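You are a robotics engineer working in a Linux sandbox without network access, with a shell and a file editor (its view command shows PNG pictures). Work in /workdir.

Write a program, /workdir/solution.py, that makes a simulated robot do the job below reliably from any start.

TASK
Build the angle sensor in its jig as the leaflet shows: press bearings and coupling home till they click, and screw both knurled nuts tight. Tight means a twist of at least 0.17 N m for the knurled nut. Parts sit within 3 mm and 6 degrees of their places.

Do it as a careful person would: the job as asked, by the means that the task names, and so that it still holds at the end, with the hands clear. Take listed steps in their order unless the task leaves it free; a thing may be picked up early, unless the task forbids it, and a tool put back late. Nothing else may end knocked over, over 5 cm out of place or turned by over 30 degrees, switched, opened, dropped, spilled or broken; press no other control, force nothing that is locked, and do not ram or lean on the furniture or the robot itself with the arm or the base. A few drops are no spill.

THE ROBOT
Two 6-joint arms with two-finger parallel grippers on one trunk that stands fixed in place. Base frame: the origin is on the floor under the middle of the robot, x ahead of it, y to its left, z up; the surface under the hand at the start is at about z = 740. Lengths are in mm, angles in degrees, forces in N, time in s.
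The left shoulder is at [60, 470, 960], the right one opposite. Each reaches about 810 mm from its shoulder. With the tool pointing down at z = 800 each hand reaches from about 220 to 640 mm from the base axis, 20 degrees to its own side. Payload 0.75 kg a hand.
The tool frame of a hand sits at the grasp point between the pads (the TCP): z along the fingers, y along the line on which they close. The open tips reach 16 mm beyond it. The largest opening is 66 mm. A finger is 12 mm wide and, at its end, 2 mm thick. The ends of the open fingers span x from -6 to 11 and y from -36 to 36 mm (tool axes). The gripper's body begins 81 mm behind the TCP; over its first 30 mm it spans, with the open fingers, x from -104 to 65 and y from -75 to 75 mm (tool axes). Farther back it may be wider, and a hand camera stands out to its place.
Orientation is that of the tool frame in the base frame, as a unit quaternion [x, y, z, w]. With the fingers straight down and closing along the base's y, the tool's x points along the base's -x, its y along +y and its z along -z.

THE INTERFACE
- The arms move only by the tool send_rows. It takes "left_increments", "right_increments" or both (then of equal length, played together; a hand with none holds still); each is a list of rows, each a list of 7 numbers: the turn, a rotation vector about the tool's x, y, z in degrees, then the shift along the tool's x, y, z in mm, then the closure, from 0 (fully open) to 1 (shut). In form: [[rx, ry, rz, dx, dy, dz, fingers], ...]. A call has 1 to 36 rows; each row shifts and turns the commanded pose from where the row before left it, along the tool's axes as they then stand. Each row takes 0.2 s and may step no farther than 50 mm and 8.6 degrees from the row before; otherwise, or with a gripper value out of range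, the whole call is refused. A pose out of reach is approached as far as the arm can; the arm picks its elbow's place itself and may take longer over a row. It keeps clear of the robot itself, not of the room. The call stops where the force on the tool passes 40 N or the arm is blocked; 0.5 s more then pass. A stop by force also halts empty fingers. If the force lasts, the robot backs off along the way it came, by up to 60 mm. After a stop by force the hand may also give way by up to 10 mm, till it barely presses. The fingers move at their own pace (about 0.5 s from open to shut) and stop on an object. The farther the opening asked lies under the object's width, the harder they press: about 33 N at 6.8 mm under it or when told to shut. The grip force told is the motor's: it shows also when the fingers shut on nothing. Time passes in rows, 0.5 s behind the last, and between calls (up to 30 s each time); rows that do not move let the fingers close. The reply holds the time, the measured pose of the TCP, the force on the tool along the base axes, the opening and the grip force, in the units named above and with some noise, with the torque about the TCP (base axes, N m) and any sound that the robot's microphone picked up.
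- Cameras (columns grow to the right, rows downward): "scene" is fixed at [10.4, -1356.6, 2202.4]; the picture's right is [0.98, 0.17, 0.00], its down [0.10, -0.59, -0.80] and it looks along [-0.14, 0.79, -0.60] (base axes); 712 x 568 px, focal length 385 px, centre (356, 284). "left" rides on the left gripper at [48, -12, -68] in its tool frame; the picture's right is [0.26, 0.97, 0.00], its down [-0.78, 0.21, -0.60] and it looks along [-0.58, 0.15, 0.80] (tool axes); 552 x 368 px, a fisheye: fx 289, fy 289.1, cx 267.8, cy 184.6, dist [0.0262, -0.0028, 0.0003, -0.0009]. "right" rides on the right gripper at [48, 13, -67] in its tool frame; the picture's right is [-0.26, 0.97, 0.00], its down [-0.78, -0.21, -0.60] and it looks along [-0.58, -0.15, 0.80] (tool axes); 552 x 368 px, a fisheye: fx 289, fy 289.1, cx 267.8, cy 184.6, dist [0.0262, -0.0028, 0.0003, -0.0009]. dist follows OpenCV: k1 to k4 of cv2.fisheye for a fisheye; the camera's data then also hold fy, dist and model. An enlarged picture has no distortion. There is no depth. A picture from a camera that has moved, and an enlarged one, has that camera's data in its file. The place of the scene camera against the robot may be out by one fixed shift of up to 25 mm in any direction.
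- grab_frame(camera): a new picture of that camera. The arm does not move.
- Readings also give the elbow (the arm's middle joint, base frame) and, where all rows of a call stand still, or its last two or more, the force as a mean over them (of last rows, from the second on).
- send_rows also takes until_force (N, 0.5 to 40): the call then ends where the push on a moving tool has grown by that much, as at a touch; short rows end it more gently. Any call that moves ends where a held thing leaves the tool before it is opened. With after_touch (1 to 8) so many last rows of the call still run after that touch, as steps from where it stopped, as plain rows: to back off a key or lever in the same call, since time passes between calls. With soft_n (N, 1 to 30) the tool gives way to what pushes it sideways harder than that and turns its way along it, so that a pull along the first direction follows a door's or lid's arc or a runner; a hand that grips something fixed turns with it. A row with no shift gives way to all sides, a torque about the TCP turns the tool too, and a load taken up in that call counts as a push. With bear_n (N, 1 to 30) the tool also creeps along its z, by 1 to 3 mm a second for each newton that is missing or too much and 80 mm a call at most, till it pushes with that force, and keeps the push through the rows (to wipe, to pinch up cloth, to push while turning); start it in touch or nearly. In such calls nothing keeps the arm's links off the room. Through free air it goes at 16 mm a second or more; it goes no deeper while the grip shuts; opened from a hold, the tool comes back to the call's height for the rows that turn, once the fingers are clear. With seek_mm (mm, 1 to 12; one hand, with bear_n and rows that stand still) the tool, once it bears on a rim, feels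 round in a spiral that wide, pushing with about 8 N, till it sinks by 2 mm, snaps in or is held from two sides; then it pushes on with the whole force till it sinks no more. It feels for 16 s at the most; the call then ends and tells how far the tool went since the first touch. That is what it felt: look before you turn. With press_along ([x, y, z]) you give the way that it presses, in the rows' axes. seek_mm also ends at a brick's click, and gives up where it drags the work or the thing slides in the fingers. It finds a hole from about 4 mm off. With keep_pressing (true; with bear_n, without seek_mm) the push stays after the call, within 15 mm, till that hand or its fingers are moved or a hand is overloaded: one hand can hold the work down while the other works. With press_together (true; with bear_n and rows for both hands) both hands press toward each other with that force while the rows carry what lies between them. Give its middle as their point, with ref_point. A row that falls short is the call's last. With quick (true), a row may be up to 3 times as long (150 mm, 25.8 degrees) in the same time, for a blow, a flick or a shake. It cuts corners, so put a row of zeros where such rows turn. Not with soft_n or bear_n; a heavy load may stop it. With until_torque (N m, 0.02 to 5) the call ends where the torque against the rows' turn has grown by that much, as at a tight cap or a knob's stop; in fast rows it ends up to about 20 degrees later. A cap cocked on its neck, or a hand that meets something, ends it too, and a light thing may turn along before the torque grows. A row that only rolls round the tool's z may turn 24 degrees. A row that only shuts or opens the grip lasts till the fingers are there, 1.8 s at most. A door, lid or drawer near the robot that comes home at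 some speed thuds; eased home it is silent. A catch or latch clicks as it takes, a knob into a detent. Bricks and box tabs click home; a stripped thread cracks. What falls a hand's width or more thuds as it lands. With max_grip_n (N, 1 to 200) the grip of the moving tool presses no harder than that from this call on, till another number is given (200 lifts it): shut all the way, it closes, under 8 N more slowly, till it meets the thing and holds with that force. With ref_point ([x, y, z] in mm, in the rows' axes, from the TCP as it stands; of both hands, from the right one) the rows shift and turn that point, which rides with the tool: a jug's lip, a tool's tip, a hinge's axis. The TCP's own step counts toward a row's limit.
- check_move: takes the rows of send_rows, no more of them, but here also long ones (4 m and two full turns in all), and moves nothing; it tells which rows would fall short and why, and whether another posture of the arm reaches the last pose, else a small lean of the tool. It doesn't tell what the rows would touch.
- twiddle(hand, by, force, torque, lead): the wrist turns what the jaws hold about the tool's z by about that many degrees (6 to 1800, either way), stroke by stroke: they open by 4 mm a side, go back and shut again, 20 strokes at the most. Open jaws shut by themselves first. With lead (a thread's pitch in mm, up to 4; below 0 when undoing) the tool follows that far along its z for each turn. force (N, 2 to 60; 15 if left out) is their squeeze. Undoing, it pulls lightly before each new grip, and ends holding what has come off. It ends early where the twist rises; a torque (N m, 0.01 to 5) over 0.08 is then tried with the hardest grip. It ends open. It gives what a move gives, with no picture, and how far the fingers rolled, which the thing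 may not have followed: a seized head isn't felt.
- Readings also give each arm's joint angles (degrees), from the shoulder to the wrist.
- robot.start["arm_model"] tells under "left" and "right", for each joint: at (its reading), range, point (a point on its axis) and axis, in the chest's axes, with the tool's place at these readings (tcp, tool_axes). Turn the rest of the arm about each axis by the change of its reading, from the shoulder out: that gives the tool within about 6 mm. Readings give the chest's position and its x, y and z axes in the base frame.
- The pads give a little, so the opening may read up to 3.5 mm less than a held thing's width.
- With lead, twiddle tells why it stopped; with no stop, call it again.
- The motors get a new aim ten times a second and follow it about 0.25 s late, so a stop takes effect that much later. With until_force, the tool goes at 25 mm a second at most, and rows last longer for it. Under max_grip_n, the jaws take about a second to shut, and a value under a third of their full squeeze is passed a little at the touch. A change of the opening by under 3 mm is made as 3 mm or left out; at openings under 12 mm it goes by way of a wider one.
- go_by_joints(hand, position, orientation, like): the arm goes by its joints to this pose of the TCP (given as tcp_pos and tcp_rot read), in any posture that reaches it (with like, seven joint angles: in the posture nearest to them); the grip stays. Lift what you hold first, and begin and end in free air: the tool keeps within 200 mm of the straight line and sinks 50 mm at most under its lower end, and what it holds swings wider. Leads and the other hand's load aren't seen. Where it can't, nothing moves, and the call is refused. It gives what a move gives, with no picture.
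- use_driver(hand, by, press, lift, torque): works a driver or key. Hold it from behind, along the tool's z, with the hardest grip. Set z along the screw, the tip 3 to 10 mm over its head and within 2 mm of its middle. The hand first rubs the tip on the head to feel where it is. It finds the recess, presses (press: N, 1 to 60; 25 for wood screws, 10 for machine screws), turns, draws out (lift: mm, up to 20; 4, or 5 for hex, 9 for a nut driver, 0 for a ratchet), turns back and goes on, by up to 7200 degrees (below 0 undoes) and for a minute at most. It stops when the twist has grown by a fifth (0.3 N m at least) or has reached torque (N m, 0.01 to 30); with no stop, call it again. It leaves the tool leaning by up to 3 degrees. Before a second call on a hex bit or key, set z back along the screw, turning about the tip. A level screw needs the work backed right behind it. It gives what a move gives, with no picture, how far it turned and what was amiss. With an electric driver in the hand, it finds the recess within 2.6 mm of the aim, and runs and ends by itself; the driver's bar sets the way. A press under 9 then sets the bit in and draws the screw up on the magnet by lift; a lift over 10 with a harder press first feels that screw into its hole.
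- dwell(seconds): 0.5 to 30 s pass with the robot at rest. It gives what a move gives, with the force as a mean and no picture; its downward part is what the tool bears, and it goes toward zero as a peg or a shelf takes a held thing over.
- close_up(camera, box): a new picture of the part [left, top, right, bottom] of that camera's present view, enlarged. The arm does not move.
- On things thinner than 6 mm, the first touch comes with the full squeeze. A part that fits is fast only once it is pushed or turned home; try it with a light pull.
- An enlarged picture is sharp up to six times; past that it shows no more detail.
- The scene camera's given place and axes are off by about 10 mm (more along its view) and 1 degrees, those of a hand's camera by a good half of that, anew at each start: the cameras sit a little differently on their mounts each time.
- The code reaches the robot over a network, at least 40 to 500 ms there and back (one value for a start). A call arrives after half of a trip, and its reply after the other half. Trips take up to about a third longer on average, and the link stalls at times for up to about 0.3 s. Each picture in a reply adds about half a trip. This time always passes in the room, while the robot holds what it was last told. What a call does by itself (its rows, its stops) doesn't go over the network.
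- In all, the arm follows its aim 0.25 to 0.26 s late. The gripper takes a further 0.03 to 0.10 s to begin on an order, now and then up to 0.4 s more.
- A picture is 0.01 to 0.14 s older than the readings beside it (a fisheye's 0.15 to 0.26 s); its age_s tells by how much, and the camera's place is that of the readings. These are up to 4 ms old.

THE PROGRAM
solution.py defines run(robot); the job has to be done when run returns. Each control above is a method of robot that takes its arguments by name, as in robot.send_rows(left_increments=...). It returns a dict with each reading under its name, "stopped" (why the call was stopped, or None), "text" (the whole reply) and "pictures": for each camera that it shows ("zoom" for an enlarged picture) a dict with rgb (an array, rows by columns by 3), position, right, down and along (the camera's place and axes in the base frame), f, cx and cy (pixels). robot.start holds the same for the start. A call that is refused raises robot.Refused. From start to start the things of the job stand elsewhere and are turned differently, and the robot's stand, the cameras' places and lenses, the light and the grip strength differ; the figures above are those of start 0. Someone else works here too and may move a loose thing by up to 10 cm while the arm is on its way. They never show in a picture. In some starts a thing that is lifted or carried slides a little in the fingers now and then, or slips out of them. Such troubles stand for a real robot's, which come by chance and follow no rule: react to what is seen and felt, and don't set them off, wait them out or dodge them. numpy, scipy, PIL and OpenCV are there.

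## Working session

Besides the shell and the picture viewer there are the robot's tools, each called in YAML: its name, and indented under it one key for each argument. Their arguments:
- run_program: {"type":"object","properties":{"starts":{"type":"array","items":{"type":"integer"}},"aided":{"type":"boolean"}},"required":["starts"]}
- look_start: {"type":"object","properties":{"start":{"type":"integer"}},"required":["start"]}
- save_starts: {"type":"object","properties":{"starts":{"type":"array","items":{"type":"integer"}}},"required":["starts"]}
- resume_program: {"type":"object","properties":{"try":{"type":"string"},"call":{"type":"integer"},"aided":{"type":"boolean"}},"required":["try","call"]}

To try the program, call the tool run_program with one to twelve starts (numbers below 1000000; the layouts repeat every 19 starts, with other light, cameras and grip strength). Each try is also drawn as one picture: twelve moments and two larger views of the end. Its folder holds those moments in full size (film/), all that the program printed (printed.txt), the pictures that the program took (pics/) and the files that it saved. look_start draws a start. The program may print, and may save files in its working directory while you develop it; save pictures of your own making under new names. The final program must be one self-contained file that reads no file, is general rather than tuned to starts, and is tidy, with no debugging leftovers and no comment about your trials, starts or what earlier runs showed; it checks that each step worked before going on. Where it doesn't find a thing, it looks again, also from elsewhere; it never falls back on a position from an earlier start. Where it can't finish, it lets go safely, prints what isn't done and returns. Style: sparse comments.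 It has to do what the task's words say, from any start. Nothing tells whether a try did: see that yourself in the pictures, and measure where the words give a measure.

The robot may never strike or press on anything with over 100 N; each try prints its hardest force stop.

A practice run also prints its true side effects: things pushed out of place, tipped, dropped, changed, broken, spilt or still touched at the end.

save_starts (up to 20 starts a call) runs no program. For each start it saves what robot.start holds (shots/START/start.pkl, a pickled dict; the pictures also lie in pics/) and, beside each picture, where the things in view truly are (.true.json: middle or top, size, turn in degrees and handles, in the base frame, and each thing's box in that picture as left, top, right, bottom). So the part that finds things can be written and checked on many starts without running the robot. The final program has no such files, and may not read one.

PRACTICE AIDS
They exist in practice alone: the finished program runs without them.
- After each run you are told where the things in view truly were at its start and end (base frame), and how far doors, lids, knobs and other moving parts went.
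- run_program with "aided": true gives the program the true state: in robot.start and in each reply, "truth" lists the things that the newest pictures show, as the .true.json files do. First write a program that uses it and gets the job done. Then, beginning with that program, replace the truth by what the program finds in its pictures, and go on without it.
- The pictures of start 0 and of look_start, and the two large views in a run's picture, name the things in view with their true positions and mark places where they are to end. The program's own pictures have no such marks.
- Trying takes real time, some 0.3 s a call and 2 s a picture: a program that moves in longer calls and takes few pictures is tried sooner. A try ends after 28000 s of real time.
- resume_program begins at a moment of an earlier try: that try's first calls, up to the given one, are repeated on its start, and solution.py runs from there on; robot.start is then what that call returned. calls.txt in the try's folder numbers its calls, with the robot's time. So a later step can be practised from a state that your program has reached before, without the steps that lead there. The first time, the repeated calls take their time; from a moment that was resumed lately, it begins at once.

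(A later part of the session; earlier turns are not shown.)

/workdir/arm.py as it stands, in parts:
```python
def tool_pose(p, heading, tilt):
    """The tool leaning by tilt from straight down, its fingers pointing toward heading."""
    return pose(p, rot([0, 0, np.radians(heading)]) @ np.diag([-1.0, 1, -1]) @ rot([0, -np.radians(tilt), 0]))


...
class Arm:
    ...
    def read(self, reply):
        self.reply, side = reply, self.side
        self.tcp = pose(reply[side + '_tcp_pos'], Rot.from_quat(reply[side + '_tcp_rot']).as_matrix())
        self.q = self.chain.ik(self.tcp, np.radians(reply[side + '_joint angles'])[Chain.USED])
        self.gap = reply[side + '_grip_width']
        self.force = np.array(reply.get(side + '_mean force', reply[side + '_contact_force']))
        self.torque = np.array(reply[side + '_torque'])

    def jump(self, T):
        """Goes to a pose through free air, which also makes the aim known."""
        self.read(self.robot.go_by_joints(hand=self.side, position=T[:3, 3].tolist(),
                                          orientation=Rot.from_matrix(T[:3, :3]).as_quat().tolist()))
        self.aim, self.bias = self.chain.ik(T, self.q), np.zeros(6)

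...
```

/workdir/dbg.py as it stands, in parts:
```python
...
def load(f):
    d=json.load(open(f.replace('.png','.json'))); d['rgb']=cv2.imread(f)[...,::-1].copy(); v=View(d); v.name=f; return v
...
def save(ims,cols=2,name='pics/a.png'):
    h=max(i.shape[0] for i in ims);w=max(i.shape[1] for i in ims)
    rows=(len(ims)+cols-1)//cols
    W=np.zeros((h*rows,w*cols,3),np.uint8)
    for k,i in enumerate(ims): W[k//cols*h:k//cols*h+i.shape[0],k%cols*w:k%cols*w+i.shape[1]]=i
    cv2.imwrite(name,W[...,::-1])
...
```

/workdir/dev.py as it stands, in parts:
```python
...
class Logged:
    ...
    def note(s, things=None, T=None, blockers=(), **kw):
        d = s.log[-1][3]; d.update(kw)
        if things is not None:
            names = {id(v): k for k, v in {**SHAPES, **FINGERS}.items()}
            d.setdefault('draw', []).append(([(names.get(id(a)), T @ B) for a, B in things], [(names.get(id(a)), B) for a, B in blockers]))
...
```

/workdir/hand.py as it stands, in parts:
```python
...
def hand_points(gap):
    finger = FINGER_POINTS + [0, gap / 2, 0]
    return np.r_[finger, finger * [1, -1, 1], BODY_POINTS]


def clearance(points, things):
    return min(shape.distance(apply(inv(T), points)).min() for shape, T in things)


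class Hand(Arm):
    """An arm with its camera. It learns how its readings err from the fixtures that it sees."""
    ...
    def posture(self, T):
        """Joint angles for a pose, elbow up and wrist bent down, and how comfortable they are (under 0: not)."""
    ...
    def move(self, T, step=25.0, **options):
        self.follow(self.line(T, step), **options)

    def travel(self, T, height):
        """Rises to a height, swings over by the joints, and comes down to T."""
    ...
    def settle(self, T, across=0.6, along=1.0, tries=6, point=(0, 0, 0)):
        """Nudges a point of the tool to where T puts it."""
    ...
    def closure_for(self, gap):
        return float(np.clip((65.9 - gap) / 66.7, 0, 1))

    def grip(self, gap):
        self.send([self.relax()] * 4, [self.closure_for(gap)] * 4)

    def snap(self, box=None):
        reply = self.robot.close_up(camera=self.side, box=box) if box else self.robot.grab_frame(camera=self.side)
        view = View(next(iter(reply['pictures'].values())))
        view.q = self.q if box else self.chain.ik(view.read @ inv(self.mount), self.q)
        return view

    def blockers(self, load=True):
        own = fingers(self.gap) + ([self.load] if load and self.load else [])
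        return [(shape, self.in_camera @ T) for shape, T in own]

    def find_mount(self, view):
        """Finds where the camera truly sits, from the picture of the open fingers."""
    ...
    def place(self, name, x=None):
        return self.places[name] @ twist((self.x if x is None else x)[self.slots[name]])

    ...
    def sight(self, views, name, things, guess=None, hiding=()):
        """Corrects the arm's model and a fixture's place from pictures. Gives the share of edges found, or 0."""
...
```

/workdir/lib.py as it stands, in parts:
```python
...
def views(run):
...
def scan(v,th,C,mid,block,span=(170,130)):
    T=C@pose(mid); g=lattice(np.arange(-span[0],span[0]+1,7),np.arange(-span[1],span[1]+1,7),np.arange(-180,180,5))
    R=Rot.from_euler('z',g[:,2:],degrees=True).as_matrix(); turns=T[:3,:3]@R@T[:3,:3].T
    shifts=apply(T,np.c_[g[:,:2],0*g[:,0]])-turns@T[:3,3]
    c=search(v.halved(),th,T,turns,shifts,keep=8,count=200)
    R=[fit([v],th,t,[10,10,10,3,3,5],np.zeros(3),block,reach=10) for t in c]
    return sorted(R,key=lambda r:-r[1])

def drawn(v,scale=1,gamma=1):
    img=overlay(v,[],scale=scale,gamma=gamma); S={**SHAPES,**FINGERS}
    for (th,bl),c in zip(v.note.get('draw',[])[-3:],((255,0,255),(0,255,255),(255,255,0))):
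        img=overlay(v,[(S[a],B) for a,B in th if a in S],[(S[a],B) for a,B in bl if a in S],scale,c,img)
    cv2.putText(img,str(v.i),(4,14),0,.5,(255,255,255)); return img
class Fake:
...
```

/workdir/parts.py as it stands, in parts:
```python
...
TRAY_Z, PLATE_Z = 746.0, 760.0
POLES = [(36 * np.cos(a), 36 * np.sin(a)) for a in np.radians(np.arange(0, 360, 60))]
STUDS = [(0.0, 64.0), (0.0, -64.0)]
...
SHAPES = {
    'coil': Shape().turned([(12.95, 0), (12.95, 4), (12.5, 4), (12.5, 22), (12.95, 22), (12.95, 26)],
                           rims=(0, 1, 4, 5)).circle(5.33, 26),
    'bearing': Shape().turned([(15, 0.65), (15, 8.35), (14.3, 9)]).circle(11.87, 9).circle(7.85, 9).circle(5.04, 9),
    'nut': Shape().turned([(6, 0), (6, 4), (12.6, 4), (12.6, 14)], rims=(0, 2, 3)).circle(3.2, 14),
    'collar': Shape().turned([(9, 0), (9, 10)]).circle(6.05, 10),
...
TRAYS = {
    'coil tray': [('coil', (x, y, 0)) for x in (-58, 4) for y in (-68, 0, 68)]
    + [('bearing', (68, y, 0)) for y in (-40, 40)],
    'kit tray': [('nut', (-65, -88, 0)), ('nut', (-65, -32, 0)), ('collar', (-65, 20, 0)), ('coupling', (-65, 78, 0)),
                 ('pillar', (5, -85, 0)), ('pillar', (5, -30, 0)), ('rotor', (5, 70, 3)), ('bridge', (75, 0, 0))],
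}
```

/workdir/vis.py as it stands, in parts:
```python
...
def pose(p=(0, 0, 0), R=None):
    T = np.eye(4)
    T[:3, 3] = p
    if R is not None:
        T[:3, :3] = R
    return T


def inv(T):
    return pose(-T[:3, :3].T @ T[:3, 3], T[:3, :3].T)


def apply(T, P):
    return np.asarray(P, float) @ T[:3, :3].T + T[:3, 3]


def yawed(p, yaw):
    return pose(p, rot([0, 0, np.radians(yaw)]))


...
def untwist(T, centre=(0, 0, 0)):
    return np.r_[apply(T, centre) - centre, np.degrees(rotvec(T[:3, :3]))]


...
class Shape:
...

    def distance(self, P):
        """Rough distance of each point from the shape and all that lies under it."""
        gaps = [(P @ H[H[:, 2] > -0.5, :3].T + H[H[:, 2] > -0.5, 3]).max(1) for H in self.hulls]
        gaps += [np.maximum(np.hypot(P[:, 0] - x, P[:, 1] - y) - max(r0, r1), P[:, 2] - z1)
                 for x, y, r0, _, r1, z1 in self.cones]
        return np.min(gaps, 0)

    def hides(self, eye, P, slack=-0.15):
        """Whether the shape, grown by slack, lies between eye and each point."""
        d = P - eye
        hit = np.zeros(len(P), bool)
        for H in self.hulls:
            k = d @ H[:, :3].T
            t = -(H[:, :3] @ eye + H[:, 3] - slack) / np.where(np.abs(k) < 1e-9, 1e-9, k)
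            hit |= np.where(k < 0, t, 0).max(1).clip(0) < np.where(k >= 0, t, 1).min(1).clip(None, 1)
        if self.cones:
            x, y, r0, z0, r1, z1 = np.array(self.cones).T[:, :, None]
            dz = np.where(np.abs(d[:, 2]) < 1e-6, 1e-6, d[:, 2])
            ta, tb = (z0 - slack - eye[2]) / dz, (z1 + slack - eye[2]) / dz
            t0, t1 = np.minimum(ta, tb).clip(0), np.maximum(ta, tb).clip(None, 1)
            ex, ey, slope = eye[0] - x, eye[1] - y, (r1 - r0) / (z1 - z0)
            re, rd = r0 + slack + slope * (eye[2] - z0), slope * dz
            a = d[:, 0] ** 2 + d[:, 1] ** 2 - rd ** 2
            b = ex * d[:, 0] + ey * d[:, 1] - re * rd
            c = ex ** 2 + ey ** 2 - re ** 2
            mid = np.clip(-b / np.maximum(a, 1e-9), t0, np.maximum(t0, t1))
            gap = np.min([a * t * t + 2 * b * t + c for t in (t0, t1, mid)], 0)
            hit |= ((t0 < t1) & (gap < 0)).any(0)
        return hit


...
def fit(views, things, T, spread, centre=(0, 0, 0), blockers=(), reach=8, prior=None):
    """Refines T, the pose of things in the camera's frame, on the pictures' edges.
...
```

```bash
cd /workdir && python3 - <<'E'
s=open('vis.py').read()
a=s.index("    def distance(self, P):"); b=s.index("    def hides(self")
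s=s[:a]+'''    def distance(self, P):
        """Rough distance of points that come from above; whatever lies lower than all of them is left out."""
        floor, gaps = P[:, 2].min() + 0.5, [99.0]
        for H in self.hulls:
            H = H[H[:, 2] > -0.5]
            if -H[H[:, 2].argmax(), 3] > floor:
                gaps.append((P @ H[:, :3].T + H[:, 3]).max(1).min())
        for x, y, r0, _, r1, top in self.cones:
            if top > floor:
                gaps.append(np.maximum(np.hypot(P[:, 0] - x, P[:, 1] - y) - max(r0, r1), P[:, 2] - top).min())
        return min(gaps)

'''+s[b:]
open('vis.py','w').write(s)
s=open('hand.py').read()
s=s.replace("shape.distance(apply(inv(T), points)).min()","shape.distance(apply(inv(T), points))")
open('hand.py','w').write(s)
E
cat > plan.py <<'E'
CORNER = np.array([8.5, 0, 16])
SAFE_Z = 885.0


def up(height):
    return pose((0, 0, height))


def grasp_pose(foot, heading, tilt, low):
    """The tool's pose round an upright part, with the fingers' lowest corner low above the part's foot."""
    T = tool_pose((0, 0, 0), heading, tilt)
    T[:3, 3] = apply(yawed(foot, heading), (-1.0, 0, low)) - T[:3, :3] @ CORNER
    return T


def best_heading(hand, foot, tilt, low, gap, things, headings=range(-120, 121, 5)):
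    """The heading that leaves most room for the arm and round the hand, with its score (under 0: none will do)."""
    points, options = hand_points(gap), [(-99, 0)]
    for heading in headings:
        T = grasp_pose(foot, heading, tilt, low)
        comfort = hand.posture(T)[1]
        if comfort > -5:
            comfort = min(comfort, hand.posture(up(max(SAFE_Z - T[2, 3], 0)) @ T)[1] + 4)
            room = clearance(apply(T, points), things)
            options.append((min(room, comfort / 2) + 0.3 * min(room, 8) + 0.1 * min(comfort, 20) if min(room, comfort) < 4
                            else min(room, comfort / 2, 6) + 0.3 * min(room, 8) + 0.1 * min(comfort, 20), heading, room, comfort))
    return max(options)
E
cat > p2.py <<'E'
from lib import *
exec(open('plan.py').read())
R=Fake(); H={s:Hand(R,s,'t') for s in('left','right')}
J=pose((540,0,760)); st=[(SHAPES['jig'],J)]
def show(name,side,at,low,gap,add=True,headings=range(-120,121,5),extra=[]):
    foot=apply(J,at); print(name,at,low,end=': ')
    for tilt in (20,25,30,35,40,45,50):
        b=best_heading(H[side],foot,tilt,low,gap,st+extra,headings)
        if b[0]>-9: print('t%d h%d r%.1f c%.0f'%(tilt,*b[1:]),end=' | ')
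    print()
    if add: st.append((SHAPES[name],pose(foot)))
show('bearing','left',(0,0,2),2,34)
for k in (5,0,4,1,3,2): show('coil','left',(*np.round(POLES[k]),0),15,30)
show('rotor','right',(0,0,0),48,15)
show('collar','right',(0,0,29),3,23)
for k in (0,1): show('pillar','right',(*STUDS[k],0),28,21)
show('bridge','right',(0,0,42),1.5,45,False,(-90,90)); show('bridge','right',(0,-30,42),1.5,45,False,(-90,90)); show('bridge','right',(0,0,42),8.5,43,False); st.append((SHAPES['bridge'],J@up(42)))
show('bearing','left',(0,0,52),2,34)
for k in (0,1): show('nut','right',(*STUDS[k],50),5,30)
show('coupling','right',(0,0,60),8,30)
E
time python3 p2.py
```

```text
bearing (0, 0, 2) 2: t25 h-40 r0.1 c-2 | t30 h-30 r1.0 c3 | t35 h-30 r-1.2 c6 | t40 h-30 r-2.4 c7 | t45 h-30 r-2.6 c1 | t50 h-90 r-2.3 c-1 | 
coil (np.float64(18.0), np.float64(-31.0), 0) 15: t35 h-40 r2.1 c-2 | t40 h-35 r1.1 c2 | t45 h-20 r1.5 c0 | t50 h-20 r1.1 c2 | 
coil (np.float64(36.0), np.float64(0.0), 0) 15: t35 h-35 r1.9 c1 | t40 h-35 r2.0 c4 | t45 h-60 r0.3 c5 | t50 h-60 r0.4 c3 | 
coil (np.float64(-18.0), np.float64(-31.0), 0) 15: t30 h-45 r6.8 c2 | t35 h-45 r6.6 c6 | t40 h-60 r5.0 c8 | t45 h-70 r4.1 c7 | t50 h-70 r4.5 c7 | 
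coil (np.float64(18.0), np.float64(31.0), 0) 15: t25 h-45 r4.0 c2 | t30 h-40 r2.7 c7 | t35 h-70 r2.9 c6 | t40 h-75 r4.1 c6 | t45 h-75 r4.1 c7 | t50 h-75 r4.3 c8 | 
coil (np.float64(-36.0), np.float64(0.0), 0) 15: t20 h-40 r4.9 c1 | t25 h-40 r4.9 c8 | t30 h-35 r5.9 c11 | t35 h-25 r7.2 c12 | t40 h-20 r8.8 c12 | t45 h-15 r8.2 c12 | t50 h-15 r8.7 c12 | 
coil (np.float64(-18.0), np.float64(31.0), 0) 15: t20 h-40 r1.4 c6 | t25 h-35 r1.5 c10 | t30 h-35 r1.6 c13 | t35 h-35 r1.9 c7 | t40 h-25 r0.9 c5 | t45 h-95 r0.6 c5 | t50 h-95 r0.6 c5 | 
rotor (0, 0, 0) 48: t25 h45 r22.1 c-2 | t30 h45 r19.4 c7 | t35 h45 r17.4 c12 | t40 h25 r28.2 c12 | t45 h20 r30.4 c12 | t50 h15 r32.9 c12 | 
collar (0, 0, 29) 3: t25 h45 r6.7 c-2 | t30 h45 r6.7 c7 | t35 h45 r6.7 c10 | t40 h25 r6.7 c10 | t45 h20 r6.7 c11 | t50 h15 r6.7 c10 | 
pillar (0.0, 64.0, 0) 28: t40 h40 r7.7 c-1 | t45 h40 r7.7 c3 | t50 h35 r7.4 c3 | 
pillar (0.0, -64.0, 0) 28: t20 h40 r7.7 c10 | t25 h40 r7.7 c14 | t30 h30 r7.7 c16 | t35 h15 r7.7 c16 | t40 h10 r7.7 c15 | t45 h75 r7.7 c15 | t50 h75 r7.7 c15 | 
bridge (0, 0, 42) 1.5: t40 h90 r13.7 c-1 | t45 h90 r10.8 c3 | t50 h90 r8.5 c3 | 
bridge (0, -30, 42) 1.5: t30 h90 r23.7 c-2 | t35 h90 r23.4 c3 | t40 h90 r23.2 c6 | t45 h90 r23.1 c7 | t50 h90 r23.0 c7 | 
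bridge (0, 0, 42) 8.5: t25 h45 r16.7 c-2 | t30 h45 r16.7 c7 | t35 h45 r15.4 c12 | t40 h25 r16.7 c12 | t45 h20 r16.7 c13 | t50 h15 r16.7 c12 | 
bearing (0, 0, 52) 2: t25 h-45 r12.2 c-2 | t30 h-45 r12.2 c7 | t35 h-45 r12.2 c12 | t40 h-25 r12.2 c13 | t45 h-20 r12.2 c13 | t50 h-15 r12.2 c12 | 
nut (0.0, 64.0, 50) 5: t40 h50 r9.4 c-0 | t45 h40 r9.2 c5 | t50 h30 r9.4 c6 | 
nut (0.0, -64.0, 50) 5: t20 h40 r12.2 c10 | t25 h40 r12.2 c16 | t30 h50 r12.2 c19 | t35 h15 r12.2 c19 | t40 h10 r12.2 c18 | t45 h75 r12.2 c18 | t50 h75 r12.2 c18 | 
coupling (0, 0, 60) 8: t25 h45 r10.2 c-3 | t30 h45 r10.2 c6 | t35 h45 r10.2 c13 | t40 h60 r10.2 c14 | t45 h20 r10.2 c14 | t50 h15 r10.2 c14 | 
real	0m7.847s
user	0m7.924s
sys	0m0.067s
```

```bash
cd /workdir && cat > x.py <<'E'
def truth(h, *names):
    return [(t['name'], t['centre'], t.get('tilt')) for t in h.reply.get('truth', []) if any(n in t['name'] for n in names)]
def tray_things(name, gone=()):
    return [(SHAPES[name], np.eye(4))] + [(SHAPES[k], pose(p)) for i, (k, p) in enumerate(TRAYS[name]) if i not in gone]
def survey(h):
    s = h.sign
    h.jump(tool_pose((410, 280 * s, 1020), -10 * s, 0)); h.move(tool_pose((410, 280 * s, 1015), -10 * s, 0)); v = h.snap(); print('mount', h.find_mount(v))
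    print(h.scan(v, h.tray, tray_things(h.tray), (540, 280 * s, TRAY_Z), (170, 130)))
    h.move(tool_pose((430, 110 * s, 950), -44 * s, 15)); v = h.snap()
    print(h.scan(v, 'jig', JIG, (540, 0, PLATE_Z), (60, 60)))
    for p, az, t in (((470, 10, 870), -10, 35), ((520, 70, 870), -80, 35)):
        h.move(tool_pose(np.array(p) * [1, s, 1], az * s, t)); h.sight([h.snap()], 'jig', JIG)
    print(h.x)
JIG = [(SHAPES['jig'], np.eye(4))]
def placed(h, name, things): return [(s, h.place(name) @ B) for s, B in things]
def see_load(h, v):
    shape, G = h.load
    T, share, left = fit([v], [(shape, np.eye(4))], h.in_camera @ G, [1.5, 1.5, 1.5, 4, 4, .1], blockers=h.blockers(False), reach=8)
    h.robot.note(things=[(shape, np.eye(4))], T=T, blockers=h.blockers(False))
    new = inv(h.in_camera) @ T; print('  load share %.2f' % share, untwist(inv(G) @ new), np.sqrt(np.diag(left)), 'in tool', new[:3, 3]); h.load = (shape, new)
def show(h, what, T=None):
    print(what, 't', h.reply['clock'], 'miss', untwist(h.tool @ inv(T), T[:3, 3]) if T is not None else '', 'F', h.force, 'gap', h.gap, h.reply[h.side + '_gripper_force'], h.reply['stopped'] or '', [l for l in h.reply['text'].split('\n') if 'sound' in l or 'hear' in l or 'click' in l])
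def pick(h, i, tilt, low, width, gone=(), heading=None):
    name, at = TRAYS[h.tray][i]; things = tray_things(h.tray, gone); others = tray_things(h.tray, (*gone, i))
    b = best_heading(h, apply(h.place(h.tray), at), tilt, low, width + 14, placed(h, h.tray, others) + placed(h, 'jig', JIG)); print('pick', name, b); heading = b[1] if heading is None else heading
    G = lambda: grasp_pose(apply(h.place(h.tray), at), heading, tilt, low)
    h.closure = h.closure_for(width + 14); h.travel(up(45) @ G(), SAFE_Z); h.sight([h.snap()], h.tray, things)
    h.move(up(12) @ G()); h.sight([h.snap()], h.tray, things); show(h, 'over', up(12) @ G())
    h.move(G()); h.settle(G(), 1, 0.8); show(h, 'down', G())
    h.grip(-9); show(h, 'shut', G()); P = yawed(apply(h.place(h.tray), at), heading); h.load = (SHAPES[name], inv(h.tool) @ P); see_load(h, h.snap())
    h.move(up(20) @ h.tool, 5, learn=0); show(h, 'lifted'); see_load(h, h.snap())
def upright(h, foot, heading):
    G = h.load[1]; T = inv(G); T = yawed((0, 0, 0), heading - np.degrees(np.arctan2(T[1, 2], T[0, 2]))) @ T
    return pose(foot) @ T
E
cat > e7.py <<'E'
@logged
def run(robot):
    h = Hand(robot, 'left', 'coil tray'); survey(h)
    pick(h, 6, 30, 2.5, 30)
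    goal = lambda z: upright(h, apply(h.place('jig'), (0, 0, z)), -30)
    h.travel(goal(45), SAFE_Z); v = h.snap(); see_load(h, v); h.sight([v], 'jig', JIG)
    for z in (20, 8):
        h.move(goal(z)); h.settle(goal(z)); show(h, 'hover', goal(z)); v = h.snap(); see_load(h, v); h.sight([v], 'jig', JIG)
    h.settle(goal(8)); h.snap([170, 30, 370, 230])
    for z in (5, 3, 1, -2, -6):
        h.move(goal(z), learn=0); show(h, 'z%d' % z, goal(0))
    v = h.snap(); see_load(h, v); h.sight([v], 'jig', JIG); h.snap([170, 30, 370, 230])
    h.grip(34); show(h, 'open', goal(0)); h.load = None; h.snap([170, 30, 370, 230])
    h.move(up(20) @ h.tool, 5, learn=0); h.snap([170, 0, 370, 200]); print(h.robot.dwell(seconds=0.5).get('truth'))
E
cat > mk.sh <<'E'
cat vis.py parts.py arm.py hand.py plan.py dev.py x.py $1 > solution.py
E
sh mk.sh e7.py; cat > sh.py <<'E'
from lib import *
import sys,os
run=sys.argv[1]; L,V=views(run); a=int(sys.argv[2]); b=int(sys.argv[3]); W=int(sys.argv[4]) if len(sys.argv)>4 else 480
ims=[drawn(v,W/v.w,.8) for v in V if a<=v.i<=b]; print([v.i for v in V]); save(ims,min(len(ims),max(1,1700//W)))
E
```

```text
(no output)
```

run_program:
  starts: [1]
  aided: true

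```text
start 1: the program ran to its end; ended at 58 s after 46 calls; force stops 0; side effects: none; picture: runs/017_start1/film.png
truly, at the start (base frame, mm): red coil middle [403.0, 236.0, 759.0], turned -88.0 degrees; yellow coil middle [463.0, 306.0, 759.0], turned -88.0 degrees; blue coil middle [401.0, 304.0, 759.0], turned -88.0 degrees; red coil middle [467.0, 170.0, 759.0], turned -88.0 degrees; yellow coil middle [405.0, 168.0, 759.0], turned -88.0 degrees; blue coil middle [465.0, 238.0, 759.0], turned -88.0 degrees; sensor rotor middle [519.0, -235.0, 784.0], turned -88.0 degrees; brass collar middle [451.0, -288.0, 751.0], turned -88.0 degrees; bearing bridge middle [591.0, -302.0, 752.0], turned -88.0 degrees; white pillar middle [523.0, -335.0, 767.0], turned -88.0 degrees; white pillar middle [525.0, -390.0, 767.0], turned -88.0 degrees; ball bearing middle [527.0, 280.0, 750.0], turned -88.0 degrees; knurled nut middle [453.0, -340.0, 753.0], turned -88.0 degrees; ball bearing middle [530.0, 200.0, 750.0], turned -88.0 degrees; knurled nut middle [455.0, -396.0, 753.0], turned -88.0 degrees; shaft coupling middle [448.0, -230.0, 759.0], turned -88.0 degrees
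truly, at the end (base frame, mm): red coil middle [403.0, 236.0, 759.0], turned -88.0 degrees; yellow coil middle [463.0, 306.0, 759.0], turned -88.0 degrees; blue coil middle [401.0, 304.0, 759.0], turned -88.0 degrees; red coil middle [467.0, 170.0, 759.0], turned -88.0 degrees; yellow coil middle [405.0, 168.0, 759.0], turned -88.0 degrees; blue coil middle [465.0, 238.0, 759.0], turned -88.0 degrees; sensor rotor middle [519.0, -235.0, 784.0], turned -88.0 degrees; brass collar middle [451.0, -288.0, 751.0], turned -88.0 degrees; bearing bridge middle [591.0, -302.0, 752.0], turned -88.0 degrees; white pillar middle [523.0, -335.0, 767.0], turned -88.0 degrees; white pillar middle [525.0, -390.0, 767.0], turned -88.0 degrees; ball bearing middle [527.0, 280.0, 750.0], turned -88.0 degrees; knurled nut middle [453.0, -340.0, 753.0], turned -88.0 degrees; ball bearing middle [540.0, 0.0, 766.0], turned -136.0 degrees; knurled nut middle [455.0, -396.0, 753.0], turned -88.0 degrees; shaft coupling middle [448.0, -230.0, 759.0], turned -88.0 degrees
calls 46 real 73 cpu 5
```

```bash
cd /workdir && cat $(ls -d runs/* | tail -1)/out.txt | cut -c1-1500
```

```text
mount 0.7362851444384881
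  sight coil tray share 0.76 odd 2.0 [-0.01  0.01  3.35 -2.16 -1.09 -0.02] [0.15 0.13 0.4  0.24 0.21 0.09]
True
  sight jig share 0.61 odd 1.0 [-0.1   0.05  0.51 -0.77  0.05  0.03] [0.3  0.25 0.53 0.22 0.24 0.13]
True
  sight jig share 0.67 odd 1.4 [-0.72 -1.93  0.39 -0.37  0.16 -0.03] [0.17 0.06 0.14 0.09 0.12 0.1 ]
  sight jig share 0.63 odd 1.0 [-0.75 -0.16  0.35  0.02  0.34 -0.14] [0.08 0.19 0.18 0.11 0.11 0.08]
[ 0.02  0.16  0.06 -1.31  1.81 -2.17 -0.32  0.42 -0.01 -0.03  0.03  0.01 -0.01  0.    0.09 -0.05 -0.01  0.01 -9.72 15.76 -1.21  0.01 -0.08 -2.37 -1.35 -0.33 -0.13 -0.14 -0.07 -1.94]
pick bearing (10.4, 20, np.float64(8.634104595382478), np.float64(20.28067346891683))
  sight coil tray share 0.68 odd 1.6 [-0.71  0.29  0.63 -0.13  0.23 -0.13] [0.07 0.12 0.14 0.07 0.09 0.07]
  sight coil tray share 0.69 odd 0.8 [-0.15 -0.15 -0.16 -0.04  0.03  0.01] [0.06 0.1  0.08 0.05 0.07 0.07]
over t 24.2 miss [ 0.79  2.19  0.99  0.12 -0.17  0.35] F [ 1.4 -1.3  1.6] gap 44.0 0.0  []
down t 26.7 miss [-0.05 -0.42  0.15 -0.19  0.    0.01] F [ 1.4 -2.1  0.1] gap 44.0 0.1  []
shut t 28.1 miss [-0.31 -0.61  0.31 -0.29  0.34  0.13] F [-1.99  2.11  0.28] gap 28.1 33.1  []
  load share 0.72 [-0.38 -0.52  0.18 -0.26  0.06  0.  ] [0.63 0.14 0.34 0.6  0.57 0.1 ] in tool [ 8.72 -0.   18.9 ]
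lifted t 30.0 miss  F [ 2.9 -2.7 -3. ] gap 28.1 33.2  []
  load share 0.73 [-0.07 -0.01  0.04 -0.    0.04  0.  ] [0.64 0.14 0.35 0.6  0.54 0.1 ] in tool [ 8.76 -0.01 18.84]
  load share 0.78 [-0.13  0.01  0.02  0.15  0.07  0.  ] [0.6  0.13 0.33 0.57 0.51 0.1 ] in tool [ 8.86  0.   18.76]
  sight jig share 0.68 odd 0.8 [-0.28  0.26 -0.13  0.05  0.14  0.03] [0.08 0.04 0.08 0.06 0.09 0.07]
hover t 37.2 miss [-0.27 -0.08  0.08  0.26  0.02 -0.04] F [-6.   6.8  0.2] gap 28.1 32.4  []
  load share 0.75 [ 0.11  0.   -0.05  0.   -0.09 -0.  ] [0.61 0.14 0.34 0.58 0.52 0.1 ] in tool [ 8.79  0.   18.85]
  sight jig share 0.69 odd 0.4 [ 0.06 -0.12  0.09 -0.   -0.    0.01] [0.06 0.04 0.06 0.05 0.07 0.06]
hover t 45.6 miss [-0.14  0.54 -1.68  0.08  0.02  0.01] F [ 2.5 -1.4 -2.2] gap 28.1 33.4  []
  load share 0.71 [ 0.04  0.04 -0.03  0.12  0.02 -0.  ] [0.64 0.14 0.34 0.6  0.57 0.1 ] in tool [ 8.77  0.04 18.89]
  sight jig share 0.68 odd 2.4 [0.12 0.23 0.11 0.06 0.01 0.04] [0.06 0.04 0.06 0.04 0.07 0.05]
z5 t 48.2 miss [-0.24  0.25  4.51  0.32  0.15 -0.15] F [-2.6  2.5  1. ] gap 28.1 32.9  []
z3 t 49.4 miss [-0.04 -0.37  3.59  0.18 -0.05 -0.27] F [ 2.  -1.9  2.1] gap 28.1 33.3  []
z1 t 50.5 miss [-0.03 -0.38  2.79  0.12 -0.18 -0.19] F [-0.4  0.5  3.4] gap 28.1 33.0  []
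z-2 t 51.7 miss [ 0.27  0.03  2.5   0.07 -0.03  0.16] F [-4.8  4.3  5. ] gap 28.1 32.7  []
z-6 t 52.9 miss [ 0.72 -0.58  1.7  -0.07 -0.49  0.28] F [-10.3  10.2   9.4] gap 28.1 32.7  []
  load share 0.67 [ 0.1  -0.02  0.21 -0.45 -2.07 -0.  ] [0.62 0.14 0.35 0.63 0.6  0.1 ] in tool [ 8.58  0.02 18.76]
  sight jig share 0.63 odd 25.7 [ 0.38 -0.53 -0.31  0.02 -0.01 -0.04] [0.06 0.04 0.06 0.04 0.06 0.05]
open t 54.5 miss [-0.76  0.44  2.29 -1.39 -1.97  0.78] F [-1.97  2.13  0.04] gap 34.0 0.0  []
[{'name': 'red coil', 'centre': [403.0, 236.0, 759.0], 'size': [26.0, 26.0, 26.0], 'yaw': -88.0, 'tilt': 0, 'foot_top_z': [746.0, 772.0]}, {'name': 'yellow coil', 'centre': [463.0, 306.0, 759.0], 'size': [26.0, 26.0, 26.0], 'yaw': -88.0, 'tilt': 0, 'foot_top_z': [746.0, 772.0]}, {'name': 'blue coil', 'centre': [401.0, 304.0, 759.0], 'size': [26.0, 26.0, 26.0], 'yaw': -88.0, 'tilt': 0, 'foot_top_z': [746.0, 772.0]}, {'name': 'red coil', 'centre': [467.0, 170.0, 759.0], 'size': [26.0, 26.0, 26.0], 'yaw': -88.0, 'tilt': 0, 'foot_top_z': [746.0, 772.0]}, {'name': 'yellow coil', 'centre': [405.0, 168.0, 759.0], 'size': [26.0, 26.0, 26.0], 'yaw': -88.0, 'tilt': 0, 'foot_top_z': [746.0, 772.0]}, {'name': 'blue coil', 'centre': [465.0, 238.0, 759.0], 'size': [26.0, 26.0, 26.0], 'yaw': -88.0, 'tilt': 0, 'foot_top_z': [746.0, 772.0]}, {'name': 'sensor rotor', 'centre': [519.0, -235.0, 784.0], 'size': [41.0, 41.0, 70.0], 'yaw': -88.0, 'tilt': 0, 'foot_top_z': [749.0, 819.0]}, {'name': 'brass collar', 'centre': [451.0, -288.0, 751.0], 'size': [18.0, 18.0, 10.0], 'yaw': -88.0, 'tilt': 0, 'foot_top_z': [746.0, 756.0]}, {'name': 'bearing bridge', 'centre': [591.0, -302.0, 752.0], 'size': [156.0, 40.0, 12.0], 'yaw': -88.0, 'tilt': 0, 'foot_top_z': [746.0, 758.0]}, {'name': 'white pillar', 'centre':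 [523.0, -335.0, 767.0], 'size': [16.0, 16.0, 42.0], 'yaw': -88.0, 'tilt': 0, 'foot_top_z': [746.0, 788.0]}, {'name': 'white pillar', 'centre': [525.0, -390.0, 767.0], 'size': [16.0, 16.0, 42.0], '
```

```bash
cd /workdir && grep -o "{'name': 'ball bearing[^}]*}" runs/017*/out.txt; python3 sh.py 017 20 50 540
```

```text
{'name': 'ball bearing', 'centre': [527.0, 280.0, 750.0], 'size': [30.0, 30.0, 9.0], 'yaw': -88.0, 'tilt': 0, 'foot_top_z': [746.0, 755.0]}
{'name': 'ball bearing', 'centre': [540.0, 0.0, 766.0], 'size': [30.0, 30.0, 9.0], 'yaw': -136.0, 'tilt': 0, 'foot_top_z': [761.0, 770.0]}
[3, 5, 7, 9, 11, 13, 17, 19, 21, 24, 32, 34, 40, 41, 43, 45]
```

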